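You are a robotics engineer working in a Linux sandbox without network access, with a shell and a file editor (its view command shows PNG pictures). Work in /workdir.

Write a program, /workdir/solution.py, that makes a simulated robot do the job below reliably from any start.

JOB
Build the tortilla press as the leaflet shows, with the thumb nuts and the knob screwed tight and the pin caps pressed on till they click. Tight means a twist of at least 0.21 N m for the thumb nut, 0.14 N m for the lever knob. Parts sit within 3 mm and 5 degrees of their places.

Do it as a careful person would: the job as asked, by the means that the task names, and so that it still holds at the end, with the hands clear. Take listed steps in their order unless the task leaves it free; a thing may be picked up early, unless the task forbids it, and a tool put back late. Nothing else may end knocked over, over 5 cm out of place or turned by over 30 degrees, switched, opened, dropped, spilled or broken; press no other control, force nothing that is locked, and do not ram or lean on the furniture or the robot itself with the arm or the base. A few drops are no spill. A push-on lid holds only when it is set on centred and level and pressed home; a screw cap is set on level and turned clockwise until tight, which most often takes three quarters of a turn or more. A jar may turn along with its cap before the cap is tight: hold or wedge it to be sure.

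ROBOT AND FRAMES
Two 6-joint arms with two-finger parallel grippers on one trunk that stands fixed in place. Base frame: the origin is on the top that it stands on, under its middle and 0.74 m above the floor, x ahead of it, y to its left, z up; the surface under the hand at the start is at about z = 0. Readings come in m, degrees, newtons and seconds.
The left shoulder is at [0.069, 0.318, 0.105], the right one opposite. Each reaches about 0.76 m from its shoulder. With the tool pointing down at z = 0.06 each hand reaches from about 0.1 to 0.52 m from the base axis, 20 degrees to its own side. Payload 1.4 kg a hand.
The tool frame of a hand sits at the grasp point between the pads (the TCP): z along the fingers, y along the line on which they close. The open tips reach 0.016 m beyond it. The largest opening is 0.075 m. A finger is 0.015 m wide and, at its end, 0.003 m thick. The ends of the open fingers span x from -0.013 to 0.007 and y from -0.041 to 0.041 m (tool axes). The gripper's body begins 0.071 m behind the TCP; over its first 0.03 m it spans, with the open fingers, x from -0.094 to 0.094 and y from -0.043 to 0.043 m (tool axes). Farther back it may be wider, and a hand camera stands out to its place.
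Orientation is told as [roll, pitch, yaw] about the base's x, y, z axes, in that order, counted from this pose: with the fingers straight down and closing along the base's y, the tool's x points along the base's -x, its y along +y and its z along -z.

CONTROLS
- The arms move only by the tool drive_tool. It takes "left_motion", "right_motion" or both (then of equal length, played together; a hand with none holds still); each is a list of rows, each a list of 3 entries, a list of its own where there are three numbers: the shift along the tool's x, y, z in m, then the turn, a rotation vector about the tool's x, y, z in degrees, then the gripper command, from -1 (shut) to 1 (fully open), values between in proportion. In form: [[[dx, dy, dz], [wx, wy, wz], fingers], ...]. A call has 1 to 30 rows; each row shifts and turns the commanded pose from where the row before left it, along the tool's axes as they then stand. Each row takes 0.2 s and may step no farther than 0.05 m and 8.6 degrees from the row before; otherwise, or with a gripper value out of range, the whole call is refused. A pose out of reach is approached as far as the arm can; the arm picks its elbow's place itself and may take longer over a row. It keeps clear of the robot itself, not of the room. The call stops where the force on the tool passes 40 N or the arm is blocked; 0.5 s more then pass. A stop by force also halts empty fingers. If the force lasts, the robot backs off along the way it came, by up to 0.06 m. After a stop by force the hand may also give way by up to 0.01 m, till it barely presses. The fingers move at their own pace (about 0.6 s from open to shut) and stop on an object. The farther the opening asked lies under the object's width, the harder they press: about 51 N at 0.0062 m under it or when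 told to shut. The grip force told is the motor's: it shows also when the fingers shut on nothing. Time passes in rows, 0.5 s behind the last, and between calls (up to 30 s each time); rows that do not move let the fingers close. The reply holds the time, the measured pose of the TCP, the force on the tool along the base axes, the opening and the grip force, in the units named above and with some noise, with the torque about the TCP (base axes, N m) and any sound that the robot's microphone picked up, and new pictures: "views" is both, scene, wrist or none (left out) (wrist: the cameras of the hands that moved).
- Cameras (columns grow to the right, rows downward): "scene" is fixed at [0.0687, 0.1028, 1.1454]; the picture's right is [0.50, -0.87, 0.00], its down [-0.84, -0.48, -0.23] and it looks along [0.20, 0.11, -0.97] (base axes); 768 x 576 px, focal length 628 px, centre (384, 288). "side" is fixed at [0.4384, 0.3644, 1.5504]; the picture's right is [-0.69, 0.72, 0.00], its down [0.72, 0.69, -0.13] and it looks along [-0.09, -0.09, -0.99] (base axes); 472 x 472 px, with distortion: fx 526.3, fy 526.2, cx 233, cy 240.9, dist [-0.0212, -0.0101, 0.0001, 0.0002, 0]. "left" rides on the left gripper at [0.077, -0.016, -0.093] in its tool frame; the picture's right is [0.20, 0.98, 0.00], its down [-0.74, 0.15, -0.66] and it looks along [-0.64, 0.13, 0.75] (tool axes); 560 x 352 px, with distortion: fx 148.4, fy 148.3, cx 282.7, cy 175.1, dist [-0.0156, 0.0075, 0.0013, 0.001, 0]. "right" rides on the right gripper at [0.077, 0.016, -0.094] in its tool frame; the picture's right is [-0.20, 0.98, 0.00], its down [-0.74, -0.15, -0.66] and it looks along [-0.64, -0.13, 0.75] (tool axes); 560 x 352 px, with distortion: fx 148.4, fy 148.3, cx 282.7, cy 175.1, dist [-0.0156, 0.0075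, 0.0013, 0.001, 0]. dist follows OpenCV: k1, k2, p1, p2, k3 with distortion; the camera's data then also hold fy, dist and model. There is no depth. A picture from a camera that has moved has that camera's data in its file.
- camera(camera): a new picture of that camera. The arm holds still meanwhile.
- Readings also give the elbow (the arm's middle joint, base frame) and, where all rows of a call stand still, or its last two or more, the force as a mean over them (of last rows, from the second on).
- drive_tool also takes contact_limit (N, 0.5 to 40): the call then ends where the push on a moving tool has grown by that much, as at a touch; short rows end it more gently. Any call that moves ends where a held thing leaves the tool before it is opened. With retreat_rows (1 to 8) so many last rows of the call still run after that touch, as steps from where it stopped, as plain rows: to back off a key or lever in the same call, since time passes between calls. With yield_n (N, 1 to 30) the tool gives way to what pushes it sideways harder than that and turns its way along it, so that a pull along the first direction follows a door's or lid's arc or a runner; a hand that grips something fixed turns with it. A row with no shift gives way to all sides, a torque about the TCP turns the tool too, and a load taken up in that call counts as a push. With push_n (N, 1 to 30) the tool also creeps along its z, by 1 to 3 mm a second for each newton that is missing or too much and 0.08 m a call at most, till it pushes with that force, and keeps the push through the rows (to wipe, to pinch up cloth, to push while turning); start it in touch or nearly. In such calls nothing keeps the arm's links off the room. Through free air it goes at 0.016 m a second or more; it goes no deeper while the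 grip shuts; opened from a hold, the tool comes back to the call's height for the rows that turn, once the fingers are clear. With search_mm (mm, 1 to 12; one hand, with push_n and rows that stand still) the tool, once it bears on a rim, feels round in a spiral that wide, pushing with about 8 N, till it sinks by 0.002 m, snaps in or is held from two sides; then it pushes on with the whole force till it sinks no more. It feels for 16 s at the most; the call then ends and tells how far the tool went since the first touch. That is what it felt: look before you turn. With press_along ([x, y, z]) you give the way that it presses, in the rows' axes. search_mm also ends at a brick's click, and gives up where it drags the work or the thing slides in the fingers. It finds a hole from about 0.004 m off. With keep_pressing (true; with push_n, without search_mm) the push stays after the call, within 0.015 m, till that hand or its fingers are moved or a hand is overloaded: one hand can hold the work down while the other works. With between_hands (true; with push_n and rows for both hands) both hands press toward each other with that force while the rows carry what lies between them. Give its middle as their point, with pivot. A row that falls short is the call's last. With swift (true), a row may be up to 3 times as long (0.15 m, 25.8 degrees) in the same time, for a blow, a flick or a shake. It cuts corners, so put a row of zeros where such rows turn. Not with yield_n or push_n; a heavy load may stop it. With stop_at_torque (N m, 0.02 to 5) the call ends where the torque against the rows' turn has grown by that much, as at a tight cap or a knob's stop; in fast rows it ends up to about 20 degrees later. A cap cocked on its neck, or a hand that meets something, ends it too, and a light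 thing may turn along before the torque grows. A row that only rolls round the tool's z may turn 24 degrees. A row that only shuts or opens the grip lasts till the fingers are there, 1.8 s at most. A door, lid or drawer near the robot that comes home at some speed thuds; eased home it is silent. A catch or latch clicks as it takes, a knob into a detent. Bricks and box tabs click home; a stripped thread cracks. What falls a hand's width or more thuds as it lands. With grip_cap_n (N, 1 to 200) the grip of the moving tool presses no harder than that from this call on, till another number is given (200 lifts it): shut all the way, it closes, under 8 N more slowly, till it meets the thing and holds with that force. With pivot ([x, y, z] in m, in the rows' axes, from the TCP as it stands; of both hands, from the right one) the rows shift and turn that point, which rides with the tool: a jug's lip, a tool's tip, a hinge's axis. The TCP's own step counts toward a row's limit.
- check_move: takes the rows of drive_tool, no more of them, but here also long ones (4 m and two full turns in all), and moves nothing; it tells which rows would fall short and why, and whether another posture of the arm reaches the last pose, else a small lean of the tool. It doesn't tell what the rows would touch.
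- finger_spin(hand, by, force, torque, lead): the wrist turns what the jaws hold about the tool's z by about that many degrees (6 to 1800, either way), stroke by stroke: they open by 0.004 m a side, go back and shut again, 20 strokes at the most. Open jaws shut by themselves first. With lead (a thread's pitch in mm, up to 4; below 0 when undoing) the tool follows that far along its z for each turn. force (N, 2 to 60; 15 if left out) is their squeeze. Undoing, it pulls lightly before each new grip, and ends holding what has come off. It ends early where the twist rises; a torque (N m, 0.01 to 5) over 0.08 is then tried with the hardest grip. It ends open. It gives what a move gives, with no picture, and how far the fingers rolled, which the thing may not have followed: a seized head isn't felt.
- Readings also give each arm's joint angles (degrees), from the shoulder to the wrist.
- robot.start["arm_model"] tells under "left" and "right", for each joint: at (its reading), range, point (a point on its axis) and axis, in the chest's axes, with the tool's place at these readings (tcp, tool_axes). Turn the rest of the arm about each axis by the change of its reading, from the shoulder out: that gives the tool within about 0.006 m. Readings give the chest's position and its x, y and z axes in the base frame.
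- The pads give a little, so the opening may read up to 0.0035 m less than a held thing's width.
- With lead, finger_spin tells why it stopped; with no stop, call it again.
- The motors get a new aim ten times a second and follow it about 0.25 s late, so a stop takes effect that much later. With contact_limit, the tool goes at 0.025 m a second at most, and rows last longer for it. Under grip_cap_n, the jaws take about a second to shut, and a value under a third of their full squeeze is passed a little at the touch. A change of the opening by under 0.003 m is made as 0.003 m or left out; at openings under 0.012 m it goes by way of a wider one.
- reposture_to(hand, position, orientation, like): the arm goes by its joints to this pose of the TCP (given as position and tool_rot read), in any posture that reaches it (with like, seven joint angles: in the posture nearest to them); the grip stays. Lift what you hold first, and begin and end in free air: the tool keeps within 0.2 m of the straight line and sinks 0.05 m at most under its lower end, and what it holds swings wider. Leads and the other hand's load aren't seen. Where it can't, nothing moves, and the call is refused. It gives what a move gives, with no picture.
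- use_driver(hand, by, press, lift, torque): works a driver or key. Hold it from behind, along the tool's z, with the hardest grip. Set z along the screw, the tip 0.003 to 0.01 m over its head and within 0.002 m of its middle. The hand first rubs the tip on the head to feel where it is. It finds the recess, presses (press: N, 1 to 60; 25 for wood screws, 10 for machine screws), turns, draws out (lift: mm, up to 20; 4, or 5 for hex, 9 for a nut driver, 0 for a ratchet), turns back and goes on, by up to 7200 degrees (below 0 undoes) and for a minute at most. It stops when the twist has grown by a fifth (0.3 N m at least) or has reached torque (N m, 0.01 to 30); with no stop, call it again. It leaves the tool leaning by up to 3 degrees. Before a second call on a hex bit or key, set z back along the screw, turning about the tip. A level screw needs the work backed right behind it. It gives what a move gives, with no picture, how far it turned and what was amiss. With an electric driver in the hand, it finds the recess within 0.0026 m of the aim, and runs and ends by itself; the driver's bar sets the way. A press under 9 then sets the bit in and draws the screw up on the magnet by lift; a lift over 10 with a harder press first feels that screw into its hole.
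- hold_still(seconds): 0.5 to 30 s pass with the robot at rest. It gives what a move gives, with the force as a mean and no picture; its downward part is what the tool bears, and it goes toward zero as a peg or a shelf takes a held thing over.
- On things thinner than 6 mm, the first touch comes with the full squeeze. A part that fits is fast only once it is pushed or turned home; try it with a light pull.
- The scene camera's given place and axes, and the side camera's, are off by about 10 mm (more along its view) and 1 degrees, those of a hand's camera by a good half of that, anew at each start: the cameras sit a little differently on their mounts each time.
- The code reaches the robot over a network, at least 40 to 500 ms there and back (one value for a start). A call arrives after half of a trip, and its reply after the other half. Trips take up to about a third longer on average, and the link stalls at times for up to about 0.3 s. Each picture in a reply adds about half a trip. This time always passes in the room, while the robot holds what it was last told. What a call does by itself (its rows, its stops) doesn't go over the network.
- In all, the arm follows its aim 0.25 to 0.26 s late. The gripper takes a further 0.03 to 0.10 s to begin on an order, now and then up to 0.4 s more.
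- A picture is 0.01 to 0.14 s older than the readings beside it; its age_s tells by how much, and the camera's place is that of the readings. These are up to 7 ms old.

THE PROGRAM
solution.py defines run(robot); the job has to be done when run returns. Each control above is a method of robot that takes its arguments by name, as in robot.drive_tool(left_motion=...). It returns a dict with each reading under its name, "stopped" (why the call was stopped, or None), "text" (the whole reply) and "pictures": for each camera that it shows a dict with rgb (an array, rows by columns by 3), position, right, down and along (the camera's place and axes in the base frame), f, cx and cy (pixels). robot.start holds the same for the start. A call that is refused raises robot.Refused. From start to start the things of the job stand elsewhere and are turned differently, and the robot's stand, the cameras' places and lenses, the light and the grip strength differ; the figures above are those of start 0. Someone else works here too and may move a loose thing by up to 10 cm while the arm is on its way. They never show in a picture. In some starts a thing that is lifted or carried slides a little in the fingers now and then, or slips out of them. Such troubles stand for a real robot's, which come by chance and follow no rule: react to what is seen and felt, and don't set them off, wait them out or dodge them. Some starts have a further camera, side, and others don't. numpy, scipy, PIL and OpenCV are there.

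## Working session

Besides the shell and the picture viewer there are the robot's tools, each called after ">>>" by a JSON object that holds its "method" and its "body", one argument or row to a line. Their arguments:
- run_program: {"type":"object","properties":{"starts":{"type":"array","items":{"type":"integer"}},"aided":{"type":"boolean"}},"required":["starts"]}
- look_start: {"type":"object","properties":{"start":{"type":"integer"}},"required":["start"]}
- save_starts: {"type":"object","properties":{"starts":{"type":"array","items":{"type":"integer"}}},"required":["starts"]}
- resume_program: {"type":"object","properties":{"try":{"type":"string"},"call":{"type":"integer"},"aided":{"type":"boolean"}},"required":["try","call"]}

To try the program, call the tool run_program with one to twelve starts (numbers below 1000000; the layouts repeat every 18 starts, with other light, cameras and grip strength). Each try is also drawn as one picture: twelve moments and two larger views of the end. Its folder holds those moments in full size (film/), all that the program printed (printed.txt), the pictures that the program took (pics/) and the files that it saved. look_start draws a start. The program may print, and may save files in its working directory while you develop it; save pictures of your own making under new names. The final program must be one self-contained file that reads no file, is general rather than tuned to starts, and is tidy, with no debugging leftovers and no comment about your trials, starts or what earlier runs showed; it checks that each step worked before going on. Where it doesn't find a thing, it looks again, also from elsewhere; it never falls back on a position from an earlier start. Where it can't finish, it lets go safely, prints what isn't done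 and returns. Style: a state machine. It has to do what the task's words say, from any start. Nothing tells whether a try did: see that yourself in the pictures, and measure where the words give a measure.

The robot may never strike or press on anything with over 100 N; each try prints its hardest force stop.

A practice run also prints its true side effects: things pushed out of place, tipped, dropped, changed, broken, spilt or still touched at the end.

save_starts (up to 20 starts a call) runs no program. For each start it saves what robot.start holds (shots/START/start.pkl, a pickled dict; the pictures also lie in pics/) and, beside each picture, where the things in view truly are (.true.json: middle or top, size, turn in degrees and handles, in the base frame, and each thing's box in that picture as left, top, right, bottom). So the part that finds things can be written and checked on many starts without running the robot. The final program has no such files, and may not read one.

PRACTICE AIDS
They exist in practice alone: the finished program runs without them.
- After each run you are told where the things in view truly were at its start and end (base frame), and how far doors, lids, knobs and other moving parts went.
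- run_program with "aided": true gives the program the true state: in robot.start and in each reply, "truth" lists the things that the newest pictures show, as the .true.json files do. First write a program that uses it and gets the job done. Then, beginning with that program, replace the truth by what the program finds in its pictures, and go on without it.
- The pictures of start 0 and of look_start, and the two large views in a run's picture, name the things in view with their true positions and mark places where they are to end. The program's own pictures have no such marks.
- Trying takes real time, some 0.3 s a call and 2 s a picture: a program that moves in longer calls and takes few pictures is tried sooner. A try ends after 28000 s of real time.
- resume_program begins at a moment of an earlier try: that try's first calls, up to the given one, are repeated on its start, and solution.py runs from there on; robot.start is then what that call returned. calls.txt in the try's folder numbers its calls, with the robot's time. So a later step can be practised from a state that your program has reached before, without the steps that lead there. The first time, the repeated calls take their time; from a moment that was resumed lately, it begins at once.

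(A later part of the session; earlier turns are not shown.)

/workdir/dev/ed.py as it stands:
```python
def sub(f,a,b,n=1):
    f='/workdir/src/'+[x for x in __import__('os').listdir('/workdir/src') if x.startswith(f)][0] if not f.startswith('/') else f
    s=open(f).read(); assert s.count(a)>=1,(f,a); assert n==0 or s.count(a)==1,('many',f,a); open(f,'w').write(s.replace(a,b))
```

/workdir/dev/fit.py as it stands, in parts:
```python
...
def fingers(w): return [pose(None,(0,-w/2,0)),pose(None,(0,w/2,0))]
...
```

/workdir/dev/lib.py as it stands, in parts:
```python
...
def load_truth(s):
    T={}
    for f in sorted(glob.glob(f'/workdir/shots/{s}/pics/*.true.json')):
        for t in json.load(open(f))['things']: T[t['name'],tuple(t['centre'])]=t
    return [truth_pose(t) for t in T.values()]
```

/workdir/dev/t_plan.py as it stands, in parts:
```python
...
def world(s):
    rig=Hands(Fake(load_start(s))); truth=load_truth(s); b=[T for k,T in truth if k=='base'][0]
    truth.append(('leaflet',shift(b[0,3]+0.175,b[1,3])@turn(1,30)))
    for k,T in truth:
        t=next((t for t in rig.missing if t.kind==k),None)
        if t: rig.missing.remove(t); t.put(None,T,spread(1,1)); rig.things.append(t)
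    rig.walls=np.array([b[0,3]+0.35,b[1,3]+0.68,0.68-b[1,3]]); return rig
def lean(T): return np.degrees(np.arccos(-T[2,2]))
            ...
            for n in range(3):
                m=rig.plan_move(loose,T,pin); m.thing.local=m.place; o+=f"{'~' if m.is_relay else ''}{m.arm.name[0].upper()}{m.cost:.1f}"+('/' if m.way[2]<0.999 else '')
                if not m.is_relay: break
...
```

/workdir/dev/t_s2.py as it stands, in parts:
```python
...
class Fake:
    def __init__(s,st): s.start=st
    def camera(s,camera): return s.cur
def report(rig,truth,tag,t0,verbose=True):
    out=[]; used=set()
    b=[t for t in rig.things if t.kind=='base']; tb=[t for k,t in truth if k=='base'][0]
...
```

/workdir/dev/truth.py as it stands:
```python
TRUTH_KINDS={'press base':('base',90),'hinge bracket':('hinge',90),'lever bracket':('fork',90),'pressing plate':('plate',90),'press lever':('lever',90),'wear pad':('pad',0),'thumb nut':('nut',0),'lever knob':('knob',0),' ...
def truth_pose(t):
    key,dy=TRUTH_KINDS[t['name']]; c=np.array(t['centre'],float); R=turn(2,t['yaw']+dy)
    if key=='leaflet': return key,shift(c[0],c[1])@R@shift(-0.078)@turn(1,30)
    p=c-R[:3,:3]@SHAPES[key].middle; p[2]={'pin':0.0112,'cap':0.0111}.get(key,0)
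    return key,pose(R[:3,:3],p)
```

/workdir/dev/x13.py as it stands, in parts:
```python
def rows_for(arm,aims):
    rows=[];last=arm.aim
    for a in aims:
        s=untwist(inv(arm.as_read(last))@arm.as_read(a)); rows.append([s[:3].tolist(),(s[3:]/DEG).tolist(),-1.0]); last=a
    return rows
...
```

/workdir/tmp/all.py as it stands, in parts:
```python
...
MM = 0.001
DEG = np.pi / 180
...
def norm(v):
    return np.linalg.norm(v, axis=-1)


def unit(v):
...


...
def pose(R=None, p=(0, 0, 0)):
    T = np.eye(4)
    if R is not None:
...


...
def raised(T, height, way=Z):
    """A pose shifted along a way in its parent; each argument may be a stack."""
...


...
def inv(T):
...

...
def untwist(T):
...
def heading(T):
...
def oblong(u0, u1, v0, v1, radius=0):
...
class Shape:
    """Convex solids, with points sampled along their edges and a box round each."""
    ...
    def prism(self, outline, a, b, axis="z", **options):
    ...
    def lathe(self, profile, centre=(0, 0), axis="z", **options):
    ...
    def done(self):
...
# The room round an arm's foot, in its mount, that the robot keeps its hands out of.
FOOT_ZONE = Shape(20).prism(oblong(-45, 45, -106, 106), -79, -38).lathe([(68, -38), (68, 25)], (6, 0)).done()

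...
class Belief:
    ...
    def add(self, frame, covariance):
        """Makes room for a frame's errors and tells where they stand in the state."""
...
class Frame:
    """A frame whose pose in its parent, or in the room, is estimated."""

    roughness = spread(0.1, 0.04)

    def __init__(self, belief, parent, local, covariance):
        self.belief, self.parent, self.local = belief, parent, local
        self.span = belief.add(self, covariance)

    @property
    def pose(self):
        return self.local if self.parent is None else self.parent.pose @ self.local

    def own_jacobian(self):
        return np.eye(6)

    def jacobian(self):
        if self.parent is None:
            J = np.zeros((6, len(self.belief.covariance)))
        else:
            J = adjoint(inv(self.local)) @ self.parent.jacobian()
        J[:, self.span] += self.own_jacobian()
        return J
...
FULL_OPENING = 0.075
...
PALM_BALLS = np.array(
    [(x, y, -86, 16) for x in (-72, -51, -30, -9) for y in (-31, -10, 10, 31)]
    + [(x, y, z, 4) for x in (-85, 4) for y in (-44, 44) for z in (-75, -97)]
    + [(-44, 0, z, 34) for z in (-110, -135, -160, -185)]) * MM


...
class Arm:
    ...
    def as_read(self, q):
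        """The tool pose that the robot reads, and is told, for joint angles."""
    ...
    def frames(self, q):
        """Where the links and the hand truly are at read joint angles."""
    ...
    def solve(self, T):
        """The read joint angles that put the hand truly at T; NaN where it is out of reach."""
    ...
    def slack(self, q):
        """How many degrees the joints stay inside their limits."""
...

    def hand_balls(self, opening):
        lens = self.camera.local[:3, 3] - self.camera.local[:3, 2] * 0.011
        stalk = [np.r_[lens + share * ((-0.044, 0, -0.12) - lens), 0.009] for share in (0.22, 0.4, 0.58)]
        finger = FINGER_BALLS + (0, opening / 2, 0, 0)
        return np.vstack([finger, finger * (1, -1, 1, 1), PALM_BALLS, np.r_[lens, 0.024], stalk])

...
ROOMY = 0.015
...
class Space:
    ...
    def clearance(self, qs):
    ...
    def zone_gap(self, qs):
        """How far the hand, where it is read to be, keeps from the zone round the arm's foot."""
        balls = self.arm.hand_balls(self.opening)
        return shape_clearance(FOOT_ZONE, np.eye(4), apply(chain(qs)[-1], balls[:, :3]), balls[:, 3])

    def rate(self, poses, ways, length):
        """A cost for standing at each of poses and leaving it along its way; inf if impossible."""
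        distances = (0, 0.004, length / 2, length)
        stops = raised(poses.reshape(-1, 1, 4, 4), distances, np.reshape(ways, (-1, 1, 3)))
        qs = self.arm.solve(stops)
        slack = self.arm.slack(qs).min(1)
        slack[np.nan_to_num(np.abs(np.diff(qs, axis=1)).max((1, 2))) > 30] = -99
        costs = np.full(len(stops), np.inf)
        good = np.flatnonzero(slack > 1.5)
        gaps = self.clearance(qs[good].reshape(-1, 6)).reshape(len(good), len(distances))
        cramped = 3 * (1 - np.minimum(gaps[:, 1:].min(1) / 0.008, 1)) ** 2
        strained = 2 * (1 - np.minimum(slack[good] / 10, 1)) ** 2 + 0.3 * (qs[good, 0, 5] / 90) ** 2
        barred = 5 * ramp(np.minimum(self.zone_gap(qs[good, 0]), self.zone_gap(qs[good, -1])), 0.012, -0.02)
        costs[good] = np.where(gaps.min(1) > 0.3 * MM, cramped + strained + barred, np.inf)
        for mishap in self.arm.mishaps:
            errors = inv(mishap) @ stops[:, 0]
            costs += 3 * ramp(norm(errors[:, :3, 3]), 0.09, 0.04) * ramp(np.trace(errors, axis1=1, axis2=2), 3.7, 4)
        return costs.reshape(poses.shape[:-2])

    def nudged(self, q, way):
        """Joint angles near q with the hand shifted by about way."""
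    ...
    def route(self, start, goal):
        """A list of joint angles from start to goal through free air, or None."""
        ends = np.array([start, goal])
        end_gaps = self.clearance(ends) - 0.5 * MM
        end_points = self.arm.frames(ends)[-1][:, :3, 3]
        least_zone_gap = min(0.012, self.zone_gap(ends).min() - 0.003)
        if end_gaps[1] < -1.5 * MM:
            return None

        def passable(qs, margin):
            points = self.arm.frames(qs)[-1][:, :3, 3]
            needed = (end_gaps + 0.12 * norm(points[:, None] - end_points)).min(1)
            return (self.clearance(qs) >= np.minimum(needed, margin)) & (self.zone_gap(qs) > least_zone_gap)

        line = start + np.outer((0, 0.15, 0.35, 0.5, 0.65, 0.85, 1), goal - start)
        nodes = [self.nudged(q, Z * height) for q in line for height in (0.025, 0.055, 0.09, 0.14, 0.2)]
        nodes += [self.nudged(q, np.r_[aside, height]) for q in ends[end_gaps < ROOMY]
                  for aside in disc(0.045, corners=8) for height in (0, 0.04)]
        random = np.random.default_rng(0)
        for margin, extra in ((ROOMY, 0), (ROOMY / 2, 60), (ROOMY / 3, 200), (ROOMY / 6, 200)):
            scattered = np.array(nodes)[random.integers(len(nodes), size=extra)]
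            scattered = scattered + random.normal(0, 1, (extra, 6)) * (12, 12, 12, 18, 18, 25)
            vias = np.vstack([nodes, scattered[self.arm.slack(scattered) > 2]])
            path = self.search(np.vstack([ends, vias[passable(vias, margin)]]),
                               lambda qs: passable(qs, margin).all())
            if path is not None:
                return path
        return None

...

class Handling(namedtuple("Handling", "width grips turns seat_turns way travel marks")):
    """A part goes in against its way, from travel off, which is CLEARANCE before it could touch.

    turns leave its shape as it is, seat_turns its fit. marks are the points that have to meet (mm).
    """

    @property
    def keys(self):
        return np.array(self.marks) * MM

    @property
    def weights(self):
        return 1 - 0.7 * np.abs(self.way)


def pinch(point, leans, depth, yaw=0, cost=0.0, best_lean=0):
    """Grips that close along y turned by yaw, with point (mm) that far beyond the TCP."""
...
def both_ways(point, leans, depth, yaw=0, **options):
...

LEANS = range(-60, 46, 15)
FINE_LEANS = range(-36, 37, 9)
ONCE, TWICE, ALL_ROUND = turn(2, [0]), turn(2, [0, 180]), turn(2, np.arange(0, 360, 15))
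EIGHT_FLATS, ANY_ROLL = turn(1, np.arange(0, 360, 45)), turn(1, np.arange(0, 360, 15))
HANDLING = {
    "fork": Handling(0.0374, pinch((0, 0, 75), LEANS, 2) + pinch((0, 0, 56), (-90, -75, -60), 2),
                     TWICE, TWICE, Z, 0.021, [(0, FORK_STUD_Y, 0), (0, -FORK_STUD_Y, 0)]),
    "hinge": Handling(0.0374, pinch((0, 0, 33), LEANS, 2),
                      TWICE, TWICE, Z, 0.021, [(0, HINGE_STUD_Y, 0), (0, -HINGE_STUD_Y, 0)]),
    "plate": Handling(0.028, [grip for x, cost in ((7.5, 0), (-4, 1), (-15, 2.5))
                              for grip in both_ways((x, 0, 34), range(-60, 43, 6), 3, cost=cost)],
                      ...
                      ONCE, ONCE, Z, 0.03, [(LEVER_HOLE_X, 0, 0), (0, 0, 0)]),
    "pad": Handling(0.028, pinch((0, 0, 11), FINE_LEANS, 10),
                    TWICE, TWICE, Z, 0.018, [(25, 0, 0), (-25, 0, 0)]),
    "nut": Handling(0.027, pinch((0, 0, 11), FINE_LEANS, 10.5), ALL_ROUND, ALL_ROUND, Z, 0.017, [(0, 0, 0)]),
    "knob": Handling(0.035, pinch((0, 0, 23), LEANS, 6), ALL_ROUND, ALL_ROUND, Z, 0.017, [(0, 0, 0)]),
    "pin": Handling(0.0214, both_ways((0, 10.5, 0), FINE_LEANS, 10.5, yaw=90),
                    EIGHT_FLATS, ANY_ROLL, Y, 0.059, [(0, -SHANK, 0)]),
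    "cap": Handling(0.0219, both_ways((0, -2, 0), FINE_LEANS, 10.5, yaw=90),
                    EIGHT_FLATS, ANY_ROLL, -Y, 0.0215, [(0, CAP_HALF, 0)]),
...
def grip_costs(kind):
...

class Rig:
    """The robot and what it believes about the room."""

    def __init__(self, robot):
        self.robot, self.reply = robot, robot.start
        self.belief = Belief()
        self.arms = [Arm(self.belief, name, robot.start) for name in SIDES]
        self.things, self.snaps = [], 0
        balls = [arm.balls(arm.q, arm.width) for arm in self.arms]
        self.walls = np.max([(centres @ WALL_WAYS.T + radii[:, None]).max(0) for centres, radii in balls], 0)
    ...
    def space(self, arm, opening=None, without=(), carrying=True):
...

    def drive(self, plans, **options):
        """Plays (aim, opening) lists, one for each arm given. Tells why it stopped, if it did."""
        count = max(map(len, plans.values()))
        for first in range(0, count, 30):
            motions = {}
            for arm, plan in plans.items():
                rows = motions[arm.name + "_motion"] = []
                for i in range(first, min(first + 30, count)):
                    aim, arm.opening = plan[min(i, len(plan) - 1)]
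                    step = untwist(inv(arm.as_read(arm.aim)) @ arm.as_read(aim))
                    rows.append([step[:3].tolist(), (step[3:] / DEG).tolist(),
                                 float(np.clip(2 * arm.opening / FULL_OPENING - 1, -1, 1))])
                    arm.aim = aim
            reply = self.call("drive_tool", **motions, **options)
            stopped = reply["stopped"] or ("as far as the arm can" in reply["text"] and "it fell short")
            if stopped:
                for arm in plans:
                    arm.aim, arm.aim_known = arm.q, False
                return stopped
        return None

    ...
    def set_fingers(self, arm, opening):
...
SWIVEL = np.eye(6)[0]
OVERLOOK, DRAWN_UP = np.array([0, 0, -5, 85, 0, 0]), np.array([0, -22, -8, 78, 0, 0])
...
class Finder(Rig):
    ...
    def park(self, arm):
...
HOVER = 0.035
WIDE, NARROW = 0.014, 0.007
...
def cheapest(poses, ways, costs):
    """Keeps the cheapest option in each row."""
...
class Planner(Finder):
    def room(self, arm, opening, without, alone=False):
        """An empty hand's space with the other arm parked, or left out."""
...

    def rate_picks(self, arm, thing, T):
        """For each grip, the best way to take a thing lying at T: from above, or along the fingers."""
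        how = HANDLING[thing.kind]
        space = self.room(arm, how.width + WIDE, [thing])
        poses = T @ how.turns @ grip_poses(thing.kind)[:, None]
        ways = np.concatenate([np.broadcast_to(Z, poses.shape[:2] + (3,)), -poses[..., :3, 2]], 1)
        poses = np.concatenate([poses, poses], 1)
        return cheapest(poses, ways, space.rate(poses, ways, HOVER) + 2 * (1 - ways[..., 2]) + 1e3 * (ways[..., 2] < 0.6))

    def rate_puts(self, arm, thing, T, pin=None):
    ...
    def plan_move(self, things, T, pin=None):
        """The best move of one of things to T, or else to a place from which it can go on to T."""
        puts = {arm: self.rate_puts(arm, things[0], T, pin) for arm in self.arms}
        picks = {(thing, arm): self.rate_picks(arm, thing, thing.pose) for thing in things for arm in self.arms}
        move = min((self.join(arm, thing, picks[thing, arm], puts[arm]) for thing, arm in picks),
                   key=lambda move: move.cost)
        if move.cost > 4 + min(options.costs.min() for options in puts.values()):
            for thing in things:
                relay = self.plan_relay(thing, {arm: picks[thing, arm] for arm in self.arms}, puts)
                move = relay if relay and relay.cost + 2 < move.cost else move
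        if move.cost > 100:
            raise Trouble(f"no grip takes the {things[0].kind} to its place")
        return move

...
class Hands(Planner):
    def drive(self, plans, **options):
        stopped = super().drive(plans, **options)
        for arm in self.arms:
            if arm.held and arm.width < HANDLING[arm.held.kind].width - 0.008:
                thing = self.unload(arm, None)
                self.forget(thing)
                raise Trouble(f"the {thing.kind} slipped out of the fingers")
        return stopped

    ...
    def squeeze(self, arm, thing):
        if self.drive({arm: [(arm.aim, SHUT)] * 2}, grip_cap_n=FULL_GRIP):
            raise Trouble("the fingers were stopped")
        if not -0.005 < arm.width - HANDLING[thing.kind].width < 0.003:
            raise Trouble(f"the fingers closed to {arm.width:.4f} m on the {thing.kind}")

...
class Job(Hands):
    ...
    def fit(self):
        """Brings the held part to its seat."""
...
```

```bash
cd /workdir/dev; export OMP_NUM_THREADS=1; cat > /tmp/e1.py <<'E'
from ed import sub
sub('s02','FOOT_ZONE = Shape(20).prism(oblong(-45, 45, -106, 106), -79, -38).lathe([(68, -38), (68, 25)], (6, 0)).done()',
 'FOOT_ZONE = Shape(20).prism(oblong(-45, 39, -101, 101), -97, -42).lathe([(59, -42), (59, 25)], (5, 0)).done()')
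sub('s05','''    [(x, y, -86, 16) for x in (-72, -51, -30, -9) for y in (-31, -10, 10, 31)]
    + [(x, y, z, 4) for x in (-85, 4) for y in (-44, 44) for z in (-75, -97)]
    + [(-44, 0, z, 34) for z in (-110, -135, -160, -185)]) * MM
''','''    [(x, y, -86, 16) for x in (-72, -51, -30, -9) for y in (-31, -10, 10, 31)]
    + [(x, y, z, 4) for x in (-85, 4) for y in (-44, 44) for z in (-75, -97)]) * MM
MOTOR_BALLS = np.array([(-44, 0, z, 34) for z in (-110, -135, -160, -185)]) * MM
''')
sub('s05','''    def hand_balls(self, opening):
        lens''','''    def hand_balls(self, opening):
        """The balls that cover the hand; the palm's come first."""
        lens''')
sub('s05','np.vstack([finger, finger * (1, -1, 1, 1), PALM_BALLS, np.r_[lens, 0.024], stalk])','np.vstack([PALM_BALLS, finger, finger * (1, -1, 1, 1), MOTOR_BALLS, np.r_[lens, 0.024], stalk])')
sub('s06','balls = self.arm.hand_balls(self.opening)\n','balls = self.arm.hand_balls(self.opening)[len(PALM_BALLS):]\n')
sub('s06','''        end_gaps = self.clearance(ends) - 0.5 * MM
        end_points = self.arm.frames(ends)[-1][:, :3, 3]
        least_zone_gap = min(0.012, self.zone_gap(ends).min() - 0.003)
''','''        end_gaps, end_zone_gaps = self.clearance(ends) - 0.5 * MM, self.zone_gap(ends) - 1 * MM
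        end_points = self.arm.frames(ends)[-1][:, :3, 3]
''')
sub('s06','''            points = self.arm.frames(qs)[-1][:, :3, 3]
            needed = (end_gaps + 0.12 * norm(points[:, None] - end_points)).min(1)
            return (self.clearance(qs) >= np.minimum(needed, margin)) & (self.zone_gap(qs) > least_zone_gap)
''','''            away = norm(self.arm.frames(qs)[-1][:, None, :3, 3] - end_points)
            return ((self.clearance(qs) >= np.minimum((end_gaps + 0.12 * away).min(1), margin))
                    & (self.zone_gap(qs) >= np.minimum((end_zone_gaps + 0.2 * away).min(1), margin + 0.01)))
''')
sub('s06','for q in ends[end_gaps < ROOMY]','for q in ends[np.minimum(end_gaps, end_zone_gaps) < ROOMY]')
sub('s06','0.012, -0.02)','0.02, -0.015)')
sub('s07','"width grips turns','"widths grips turns')
sub('s07','''    @property
    def keys(self):''','''    @property
    def width(self):
        return max(self.widths) * MM

    @property
    def keys(self):''')
sub('s07','''    turns leave its shape as it is, seat_turns its fit. marks are the points that have to meet (mm).
''','''    turns leave its shape as it is, seat_turns its fit. widths are those that its grips close on,
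    marks the points that have to meet (both in mm).
''')
sub('s07','''    "fork": Handling(0.0374, pinch((0, 0, 75), LEANS, 2) + pinch((0, 0, 56), (-90, -75, -60), 2),
                     TWICE''','''    "fork": Handling((37.4, 27.6), pinch((0, 0, 75), LEANS, 2) + pinch((0, 0, 56), (-90, -75, -60), 2)
                     + both_ways((0, 16.8, 78), LEANS, 2, yaw=90, cost=3),
                     TWICE''')
sub('s07','''Handling(0.0374, pinch((0, 0, 33), LEANS, 2),''','''Handling((37.4, 27.6), pinch((0, 0, 33), LEANS, 2) + both_ways((0, 16.8, 36), LEANS, 2, yaw=90, cost=3),''')
sub('s07','''Handling(0.028, pinch((0, 0, 11), FINE_LEANS, 10),
''','''Handling([28], [grip for x in (0, -26, 26) for grip in low_pinch((x, 0, 11), 10, cost=abs(x) / 20)],
''')
sub('s07','''Handling(0.027, pinch((0, 0, 11), FINE_LEANS, 10.5), ALL''','''Handling([27], low_pinch((0, 0, 11), 10.5), ALL''')
sub('s07','Handling(0.028,','Handling([28],',0)
sub('s07','Handling(0.035,','Handling([35],'); sub('s07','Handling(0.0214,','Handling([21.4],'); sub('s07','Handling(0.0219,','Handling([21.9],')
sub('s07','''LEANS = range(-60, 46, 15)
FINE_LEANS = range(-36, 37, 9)
''','''def low_pinch(point, depth, **options):
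    """Grips on a flat part: those that lean far stand higher, to keep the fingers off the table."""
    return pinch(point, FINE_LEANS, depth, **options) + pinch(np.add(point, (0, 0, 2)), (-54, -45, 45), depth, **options)


LEANS = range(-60, 46, 15)
FINE_LEANS = range(-36, 37, 9)
''')
sub('s11','arm.width < HANDLING[arm.held.kind].width - 0.008','arm.width < (min(HANDLING[arm.held.kind].widths) - 8) * MM')
sub('s11','if not -0.005 < arm.width - HANDLING[thing.kind].width < 0.003:','if not any(-5 < arm.width / MM - width < 3 for width in HANDLING[thing.kind].widths):')
sub('s08','''    def drive(self, plans, **options):
        """Plays (aim, opening) lists, one for each arm given. Tells why it stopped, if it did."""
        count = max(map(len, plans.values()))
        for first in range(0, count, 30):
            motions = {}
            for arm, plan in plans.items():
                rows = motions[arm.name + "_motion"] = []
                for i in range(first, min(first + 30, count)):
                    aim, arm.opening = plan[min(i, len(plan) - 1)]
                    step = untwist(inv(arm.as_read(arm.aim)) @ arm.as_read(aim))
                    rows.append([step[:3].tolist(), (step[3:] / DEG).tolist(),
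                                 float(np.clip(2 * arm.opening / FULL_OPENING - 1, -1, 1))])
                    arm.aim = aim
''','''    def permits(self, arm, qs):
        """Asks the robot whether it would take a hand through these joint angles."""
        rows = rows_for(arm, [(q, arm.opening) for q in qs])
        return "fall short" not in self.robot.check_move(**{arm.name + "_motion": rows})["text"]

    def drive(self, plans, **options):
        """Plays (aim, opening) lists, one for each arm given. Tells why it stopped, if it did."""
        count = max(map(len, plans.values()))
        for first in range(0, count, 30):
            motions = {}
            for arm, plan in plans.items():
                part = (plan + plan[-1:] * (count - len(plan)))[first:first + 30]
                motions[arm.name + "_motion"] = rows_for(arm, part)
                arm.aim, arm.opening = part[-1]
''')
sub('s08','''class Rig:
''','''def rows_for(arm, plan):
    """The robot's rows for a list of (aim, opening), from the arm's present aim."""
    poses = arm.as_read(np.array([arm.aim] + [aim for aim, _ in plan]))
    steps = [untwist(inv(a) @ b) for a, b in zip(poses, poses[1:])]
    return [[step[:3].tolist(), (step[3:] / DEG).tolist(), float(np.clip(2 * opening / FULL_OPENING - 1, -1, 1))]
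            for step, (_, opening) in zip(steps, plan)]


class Rig:
''')
sub('s10','''    def rate_picks(self, arm, thing, T):
        """For each grip, the best way to take a thing lying at T: from above, or along the fingers."""
''','''    def rate_picks(self, arm, thing, T, ask=False):
        """For each grip, the best way to take a thing lying at T: from above, or along the fingers."""
''')
sub('s10','''        return cheapest(poses, ways, space.rate(poses, ways, HOVER) + 2 * (1 - ways[..., 2]) + 1e3 * (ways[..., 2] < 0.6))
''','''        costs = np.where(ways[..., 2] > 0.6, space.rate(poses, ways, HOVER) + 2 * (1 - ways[..., 2]), np.inf)
        if ask:
            costs[self.barred(space, poses, ways, costs + grip_costs(thing.kind)[:, None])] = np.inf
        return cheapest(poses, ways, costs)

    def barred(self, space, poses, ways, costs):
        """Which picks to drop: those near the arm's foot, but for a few that the robot says it allows."""
        arm, near, allowed = space.arm, np.isfinite(costs), 0
        qs = arm.solve(raised(poses[near][:, None], (HOVER, HOVER / 2, 0), ways[near][:, None]))
        near[near.copy()] = np.minimum(space.zone_gap(qs[:, 0]), space.zone_gap(qs[:, -1])) < 0.022
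        worth = near & (costs < costs[~near].min(initial=np.inf))
        for i in np.argsort(np.where(worth, costs, np.inf), None)[:min(worth.sum(), 30)]:
            i = np.unravel_index(i, costs.shape)
            self.park(arm)
            if abs(arm.opening - space.opening) > 1 * MM:
                self.set_fingers(arm, space.opening)
            outward = unit((poses[i][:3, 3] - arm.mount[:3, 3]) * (1, 1, 0))
            hover, grip = arm.solve(raised(raised(poses[i], (HOVER, 0), ways[i]), -0.003, outward))
            if self.permits(arm, [OVERLOOK + SWIVEL * hover[0], space.nudged(hover, outward * 0.08), hover, grip]):
                near[i], allowed = False, allowed + 1
                if allowed == 4:
                    break
        return near
''')
sub('s10','picks = {(thing, arm): self.rate_picks(arm, thing, thing.pose) for','picks = {(thing, arm): self.rate_picks(arm, thing, thing.pose, ask=True) for')
E
python /tmp/e1.py; cat >> t_s2.py <<'E'
E
python - <<'E'
import re
s=open('/workdir/dev/t_s2.py').read()
s=s.replace("    def camera(s,camera): return s.cur\n","    def camera(s,camera): return s.cur\n    def check_move(s,**k): s.asked=getattr(s,'asked',0)+1; return {'text':'ok'}\n")
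open('/workdir/dev/t_s2.py','w').write(s)
s=open('/workdir/dev/t_plan.py').read()
s=s.replace("rig.walls=np.array([b[0,3]+0.35,b[1,3]+0.68,0.68-b[1,3]]); return rig","rig.walls=np.array([b[0,3]+0.35,b[1,3]+0.68,0.68-b[1,3]]); rig.park=lambda a:None; rig.set_fingers=lambda a,o:None; return rig")
s=s.replace("""+('/' if m.way[2]<0.999 else '')""","""+('/' if m.way[2]<0.999 else ''); g=rig.space(m.arm,HANDLING[st.kind].width+WIDE).zone_gap(m.arm.solve(raised(P0[m.thing]@m.grip,np.array([0,HOVER]),m.way))).min(); o+=f'<{g/MM:.0f}>' if g<0.022 else ''""").replace("m=rig.plan_move(loose,T,pin);","P0={t:t.pose for t in loose}; m=rig.plan_move(loose,T,pin);")
open('/workdir/dev/t_plan.py','w').write(s)
E
cat lib.py | head -20; (python t_plan.py 0 1 2 3 4 5 6 7 8 > /tmp/p1.txt 2>&1 &  python t_plan.py 9 10 11 12 13 14 15 16 17 > /tmp/p2.txt 2>&1; wait); cat /tmp/p1.txt /tmp/p2.txt
```

```text
import os,pickle,json,sys,time,glob
os.environ['OMP_NUM_THREADS']='1'
exec(compile(''.join(open(f).read() for f in sorted(glob.glob('/workdir/src/s*.py'))),'/workdir/tmp/all.py','exec'))
open('/workdir/tmp/all.py','w').write(''.join(open(f).read() for f in sorted(glob.glob('/workdir/src/s*.py'))))
from viz import *
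np.set_printoptions(precision=4,suppress=True,linewidth=170)
exec(open('/workdir/dev/truth.py').read())
def load_start(s): return pickle.load(open(f'/workdir/shots/{s}/start.pkl','rb'))
def load_truth(s):
    T={}
    for f in sorted(glob.glob(f'/workdir/shots/{s}/pics/*.true.json')):
        for t in json.load(open(f))['things']: T[t['name'],tuple(t['centre'])]=t
    return [truth_pose(t) for t in T.values()]
0 3s fork:~R0.5L0.1 hinge:L4.3<-14> nut:L0.0(l132@18) nut:L0.0(l144@18) nut:L0.0(l180@9) nut:L1.5<4>(l180@9) plate:L0.0/ pin:L0.5 cap:R7.3 pad:L0.1 lever:L1.5 pin:L0.4 cap:R3.4 knob:L0.1<22>(l132@30)
1 4s fork:R0.1 hinge:R0.1 nut:R0.0(r144@18) nut:R0.0(r144@18) nut:R0.1/(r180@9) nut:R0.2<13>(r180@9) plate:~L0.8R0.2 pin:R0.3 cap:R3.4 pad:R7.1<-26> lever:~R2.1/R0.5 pin:R0.2 cap:R2.4 knob:R0.1(r144@30)
2 3s fork:L0.2 hinge:~L1.4/L0.5<10> nut:L0.1(l120@27) nut:L0.0(l156@18) nut:L0.0(l180@9) nut:R0.7(l144@18) plate:L0.1 pin:L0.6 cap:R5.9 pad:~R0.7L0.3 lever:L0.2 pin:L0.6 cap:R2.0 knob:~R1.1L0.4(l132@30)
3 3s fork:L0.7 hinge:L0.3 nut:L0.1(l108@27) nut:L0.0(l156@18) nut:L0.0(l180@9) nut:R0.7(l180@9) plate:~L0.7L0.1 pin:L0.7 cap:R5.2 pad:L0.2 lever:R1.8 pin:L0.8 cap:R1.7 knob:L0.4(l144@30)
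4 3s fork:L0.6 hinge:L2.4<-3> nut:R0.0(r84@9) nut:L0.0(l132@9) nut:L0.0(l180@9) nut:R0.2(r132@27) plate:L0.3 pin:L0.7 cap:R4.8 pad:R0.3 lever:~R1.3R0.8 pin:L1.2 cap:R1.9 knob:L0.4(l108@30)
5 4s fork:R0.1 hinge:L0.2<12> nut:R0.0<19>(r108@0) nut:L0.0(l108@0) nut:L0.0(l180@9) nut:R1.1<14>(r180@9) plate:~L0.7L0.4 pin:L1.2 cap:R4.1 pad:~R2.0/R0.6<16> lever:R0.7 pin:L0.9 cap:R2.9 knob:L0.7/(l108@30)
6 3s fork:R0.1 hinge:R0.5 nut:R0.0(r132@9) nut:L0.0(l84@9) nut:L0.2(l132@27) nut:R0.2(r180@9) plate:L1.4/ pin:L1.1 cap:R3.8 pad:R0.2 lever:~R0.8R0.4 pin:L0.9 cap:R2.2 knob:R0.4(r108@30)
7 2s fork:L0.2 hinge:L0.2<12> nut:L0.1(l108@27) nut:L0.0(l156@18) nut:L0.0(l180@9) nut:L0.2(l180@9) plate:L0.1 pin:L0.6 cap:R5.3 pad:L1.1 lever:R3.1 pin:L0.8 cap:R2.3 knob:L0.2/(l132@30)
8 4s fork:L0.2 hinge:L0.3 nut:L0.0(l120@18) nut:L0.0(l156@18) nut:L0.0(l180@9) nut:L0.1/(l180@9) plate:~L3.0L0.1 pin:L0.4 cap:R6.0 pad:~R0.5L0.1 lever:~L4.1L0.6 pin:L0.3 cap:R4.7 knob:L0.1(l132@15)
9 2s fork:R0.6 hinge:L0.2 nut:R0.1(r84@9) nut:L0.0(l132@9) nut:L0.3<17>(l180@9) nut:R0.4(l168@9) plate:L0.8 pin:L0.6 cap:R4.6 pad:L0.4 lever:R1.3 pin:L1.0 cap:R1.9 knob:R1.0(l132@30)
10 2s fork:R0.2 hinge:R0.1 nut:R0.0(r132@9) nut:L0.0(l84@9) nut:L0.2(l132@27) nut:R0.0(r180@9) plate:L2.5 pin:L1.2 cap:R3.6 pad:R0.1 lever:R0.2 pin:L0.9 cap:R2.0 knob:R0.4(r108@30)
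11 3s fork:L1.1 hinge:L0.2 nut:L0.1(l120@27) nut:L0.0(l156@18) nut:L0.0(l180@9) nut:L0.4(l168@9) plate:L0.5 pin:L0.5 cap:R5.3 pad:L0.2 lever:R1.7 pin:L0.6 cap:R1.7 knob:L0.2(l132@30)
12 3s fork:R0.3 hinge:L3.6<-3> nut:R0.0(r132@9) nut:L0.1(l108@0) nut:R0.2(l132@18) nut:R0.2(r180@9) plate:L0.3 pin:L1.3 cap:R3.8 pad:R0.1 lever:R3.6 pin:R1.0/ cap:R2.3 knob:R0.8<15>(r120@30)
13 3s fork:R0.3 hinge:L0.3 nut:R0.0(r108@0) nut:L0.0(l132@9) nut:L0.5(l180@9) nut:FAIL(r180@9) plate:L0.1 pin:L1.1 cap:R4.2 pad:R0.1 lever:R0.6 pin:L1.0 cap:R1.9 knob:R0.4(l132@30)
14 4s fork:L0.1 hinge:L0.3 nut:L0.1(l144@27) nut:L0.1<15>(l156@18) nut:L0.1<20>(l180@9) nut:L0.9/<15>(l180@9) plate:L0.0 pin:L0.4 cap:R6.4 pad:L0.1 lever:~R1.3/L0.2 pin:L0.3 cap:~L3.0R2.9 knob:L0.1<17>(l132@30)
15 3s fork:R0.4 hinge:~L5.1/L0.3 nut:R0.0(r132@9) nut:L0.0(l108@0) nut:L0.0(l180@9) nut:R0.0(r180@9) plate:L0.4 pin:L1.1 cap:R4.0 pad:R0.2 lever:R0.3 pin:L0.9 cap:R2.5 knob:R0.5<20>(r132@30)
16 2s fork:R0.3 hinge:R0.2 nut:R0.0(r132@9) nut:L0.0(l84@9) nut:R0.3/(r120@27) nut:R0.3/(r180@9) plate:L2.1 pin:L1.3 cap:R3.7 pad:R0.2 lever:R1.5 pin:R1.0/ cap:R2.2 knob:R0.4(r120@30)
17 2s fork:L0.2 hinge:L0.1 nut:L0.0(l132@18) nut:L0.0(l156@18) nut:L0.1/(l180@9) nut:L0.1<14>(l180@9) plate:L2.0/ pin:L0.4 cap:R5.9 pad:L0.1 lever:L1.5 pin:L0.3 cap:R3.2 knob:L0.4(l132@30)Traceback (most recent call last):
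  File "/tmp/e1.py", line 1, in <module>
    from ed import sub
ModuleNotFoundError: No module named 'ed'
```

```bash
cd /workdir/dev; export OMP_NUM_THREADS=1; python - < /tmp/e1.py; (python t_plan.py 0 1 2 3 4 5 6 7 8 > /tmp/p1.txt 2>&1 &  python t_plan.py 9 10 11 12 13 14 15 16 17 > /tmp/p2.txt 2>&1; wait); cat /tmp/p1.txt /tmp/p2.txt | sed 's/([lr][0-9@]*)//g'; python - <<'E'
from t_plan import *
for k,T in load_truth(13): print(k,(T[:3,3]/MM).round(),round(heading(T)))
E
```

```text
0 3s fork:L4.0/ hinge:L3.4 nut:L0.0 nut:L0.0 nut:L0.0 nut:L0.7<17> plate:L0.0/ pin:L0.5 cap:R7.3 pad:L0.1 lever:L1.5 pin:L0.4 cap:R3.4 knob:L0.1
1 5s fork:R0.1 hinge:R0.1 nut:R0.0 nut:R0.0 nut:R0.1/ nut:R0.2<20> plate:~L0.8R0.2 pin:R0.3 cap:R3.4 pad:~R5.5<-2>R0.1<21> lever:~R2.1/R0.5 pin:R0.2 cap:R2.0 knob:R0.1
2 4s fork:L0.2 hinge:~L1.2/L3.4 nut:L0.1 nut:L0.0 nut:L0.0 nut:R0.7 plate:L0.1 pin:L0.6 cap:R5.9 pad:R2.6 lever:L0.2 pin:L0.6 cap:R2.0 knob:~R1.1L0.4
3 3s fork:L0.7 hinge:L0.3 nut:L0.1 nut:L0.0 nut:L0.0 nut:R0.7 plate:~L0.7L0.1 pin:L0.7 cap:R5.2 pad:L0.2 lever:R1.8 pin:L0.8 cap:R1.7 knob:L0.4
4 4s fork:L0.6 hinge:L3.7 nut:R0.0 nut:L0.0 nut:L0.0 nut:R0.2 plate:L0.3 pin:L0.7 cap:R4.8 pad:R0.3 lever:~R1.3R0.8 pin:L1.2 cap:R1.9 knob:L0.4
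5 5s fork:R0.1 hinge:L0.6<18> nut:R0.0 nut:L0.0 nut:L0.0 nut:R1.1 plate:~L0.7L0.4 pin:L1.2 cap:R4.1 pad:~R1.5/R0.2 lever:R0.7 pin:L0.9 cap:R2.9 knob:L0.7/
6 3s fork:R0.1 hinge:R0.5 nut:R0.0 nut:L0.0 nut:L0.2 nut:R0.2 plate:L1.4/ pin:L1.1 cap:R3.8 pad:R0.2 lever:~R0.8R0.4 pin:L0.9 cap:R2.2 knob:R0.4
7 3s fork:L0.2 hinge:L0.3<19> nut:L0.1 nut:L0.0 nut:L0.0 nut:L0.2 plate:L0.1 pin:L0.6 cap:R5.3 pad:L1.1 lever:R3.1 pin:L0.8 cap:R2.3 knob:L0.2/
8 4s fork:L0.2 hinge:L0.3 nut:L0.0 nut:L0.0 nut:L0.0 nut:L0.1/ plate:~L3.0L0.1 pin:L0.4 cap:R6.0 pad:~R0.6L0.0 lever:~L4.1L0.6 pin:L0.3 cap:R4.7 knob:L0.1
9 3s fork:R0.6 hinge:L0.2 nut:R0.1 nut:L0.0 nut:L0.1 nut:R0.4 plate:L0.8 pin:L0.6 cap:R4.6 pad:L0.4 lever:R1.3 pin:L1.0 cap:R1.9 knob:R1.0
10 3s fork:R0.2 hinge:R0.1 nut:R0.0 nut:L0.0 nut:L0.2 nut:R0.0 plate:L2.5 pin:L1.2 cap:R3.6 pad:R0.1 lever:R0.2 pin:L0.9 cap:R2.0 knob:R0.4
11 4s fork:L1.1 hinge:L0.2 nut:L0.1 nut:L0.0 nut:L0.0 nut:L0.4 plate:L0.5 pin:L0.5 cap:R5.3 pad:L0.2 lever:R1.7 pin:L0.6 cap:R1.7 knob:L0.2
12 3s fork:R0.3 hinge:L3.6 nut:R0.0 nut:L0.1 nut:R0.2 nut:R0.2 plate:L0.3 pin:L1.3 cap:R3.8 pad:R0.1 lever:R3.6 pin:R1.0/ cap:R2.3 knob:R0.8
13 4s fork:R0.3 hinge:L0.3 nut:R0.0 nut:L0.0 nut:L0.5 nut:FAIL plate:L0.1 pin:L1.1 cap:R4.2 pad:R0.1 lever:R0.6 pin:L1.0 cap:R1.9 knob:R0.4
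14 5s fork:L0.1 hinge:L0.3 nut:L0.1 nut:L0.1 nut:L0.1 nut:R1.0 plate:L0.0 pin:L0.4 cap:R6.4 pad:L0.1 lever:~R1.3/L0.2 pin:L0.3 cap:~L3.0R2.9 knob:L0.1
15 3s fork:R0.4 hinge:L3.9 nut:R0.0 nut:L0.0 nut:L0.0 nut:R0.0 plate:L0.4 pin:L1.1 cap:R4.0 pad:R0.2 lever:R0.3 pin:L0.9 cap:R2.5 knob:R0.5
16 2s fork:R0.3 hinge:R0.2 nut:R0.0 nut:L0.0 nut:R0.3/ nut:R0.3/ plate:L2.1 pin:L1.3 cap:R3.7 pad:R0.2 lever:R1.5 pin:R1.0/ cap:R2.2 knob:R0.4
17 3s fork:L0.2 hinge:L0.1 nut:L0.0 nut:L0.0 nut:L0.1/ nut:L0.1 plate:L2.0/ pin:L0.4 cap:R5.9 pad:L0.1 lever:L1.5 pin:L0.3 cap:R3.2 knob:L0.4
base [311.  42.   0.] 6
hinge [194. 382.   0.] -90
fork [ 233. -162.    0.] 84
plate [438. 416.   0.] 2
pin [371. 244.  11.] 16
pad [ 299. -251.    0.] 5
lever [ 261. -462.    0.] -127
pin [428. 261.  11.] 16
nut [205. 195.   0.] 153
nut [509. 155.   0.] 55
nut [ 118. -195.    0.] -166
nut [ 407. -220.    0.] -107
cap [ 261. -109.   11.] 5
cap [ 374. -132.   11.] -13
knob [ 474. -286.    0.] 180
rest [408. 225.   0.] 17
```

```bash
cd /workdir/dev; export OMP_NUM_THREADS=1; cat > t_pl5.py <<'E'
from t_plan import *
s=int(sys.argv[1]); kind=sys.argv[2]
rig=world(s); th=min((t for t in rig.things if t.kind==kind),key=lambda t:min(norm(t.centre-a.mount[:3,3]) for a in rig.arms))
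how=HANDLING[kind]
for a in rig.arms:
    sp=rig.room(a,how.width+WIDE,[th]); rows=[]
    for gi,g in enumerate(how.grips):
      for ti,U in enumerate(how.turns):
        G=th.pose@U@g.pose
        for wi,way in enumerate((Z,-G[:3,2])):
            qs=a.solve(raised(G,np.array([0,0.004,0.017,0.035]),way)); sl=a.slack(qs).min()
            if sl>-3:
                c=sp.clearance(qs)/MM; rows.append((min(sl,c.min()),gi,round(lean(G)),ti,wi,round(sl),c.round(1),round(sp.zone_gap(qs).min()/MM),qs[0].round()))
    rows.sort(key=lambda r:-r[0]); print(a.name,len(rows))
    for r in rows[:8]: print('  ',*r[1:])
E
python t_pl5.py 13 nut
```

```text
left 184
   1 27 1 0 16 [3.9 4.5 4.5 9.3] 40 [-79.  49. -33.  64. -26.  70.]
   1 27 1 1 17 [ 3.9  5.5  9.2 17.4] 40 [-79.  49. -33.  64. -26.  70.]
   0 36 1 0 22 [3.6 7.6 9.5 9.5] 40 [-76.  46. -26.  58. -35.  72.]
   0 36 1 1 23 [ 3.6  6.8 10.2 21.7] 40 [-76.  46. -26.  58. -35.  72.]
   0 36 2 0 39 [ 3.6  7.6 10.1 11.4] 40 [-77.  39. -13.  42. -31.  54.]
   0 36 2 1 40 [ 3.6  6.8 16.6 14.8] 40 [-77.  39. -13.  42. -31.  54.]
   1 27 2 0 28 [2.4 4.  6.4 8.6] 40 [-79.  44. -23.  53. -22.  54.]
   1 27 2 1 30 [ 2.4  5.3 10.5 19.9] 40 [-79.  44. -23.  53. -22.  54.]
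right 386
   4 0 13 0 23 [ 5.6  9.6 13.1 11.7] 2 [ 53. -22.  56.  56.   0.  24.]
   4 0 13 1 23 [ 5.6  9.6 13.1 11.7] 2 [ 53. -22.  56.  56.   0.  24.]
   4 0 12 0 22 [ 5.6  9.6 19.4 19.2] 19 [ 49. -23.  57.  56.   0.  35.]
   4 0 12 1 22 [ 5.6  9.6 19.4 19.2] 19 [ 49. -23.  57.  56.   0.  35.]
   4 0 11 0 21 [ 5.6  9.6 13.3 13.4] 13 [ 46. -25.  58.  57.   0.  47.]
   4 0 11 1 21 [ 5.6  9.6 13.3 13.4] 13 [ 46. -25.  58.  57.   0.  47.]
   3 9 13 0 25 [ 4.9  8.9 16.  15.1] 2 [ 57. -32.  60.  54.  -4.  28.]
   3 9 13 1 24 [ 4.9  8.9 15.2 14.1] 2 [ 57. -32.  60.  54.  -4.  28.]
```

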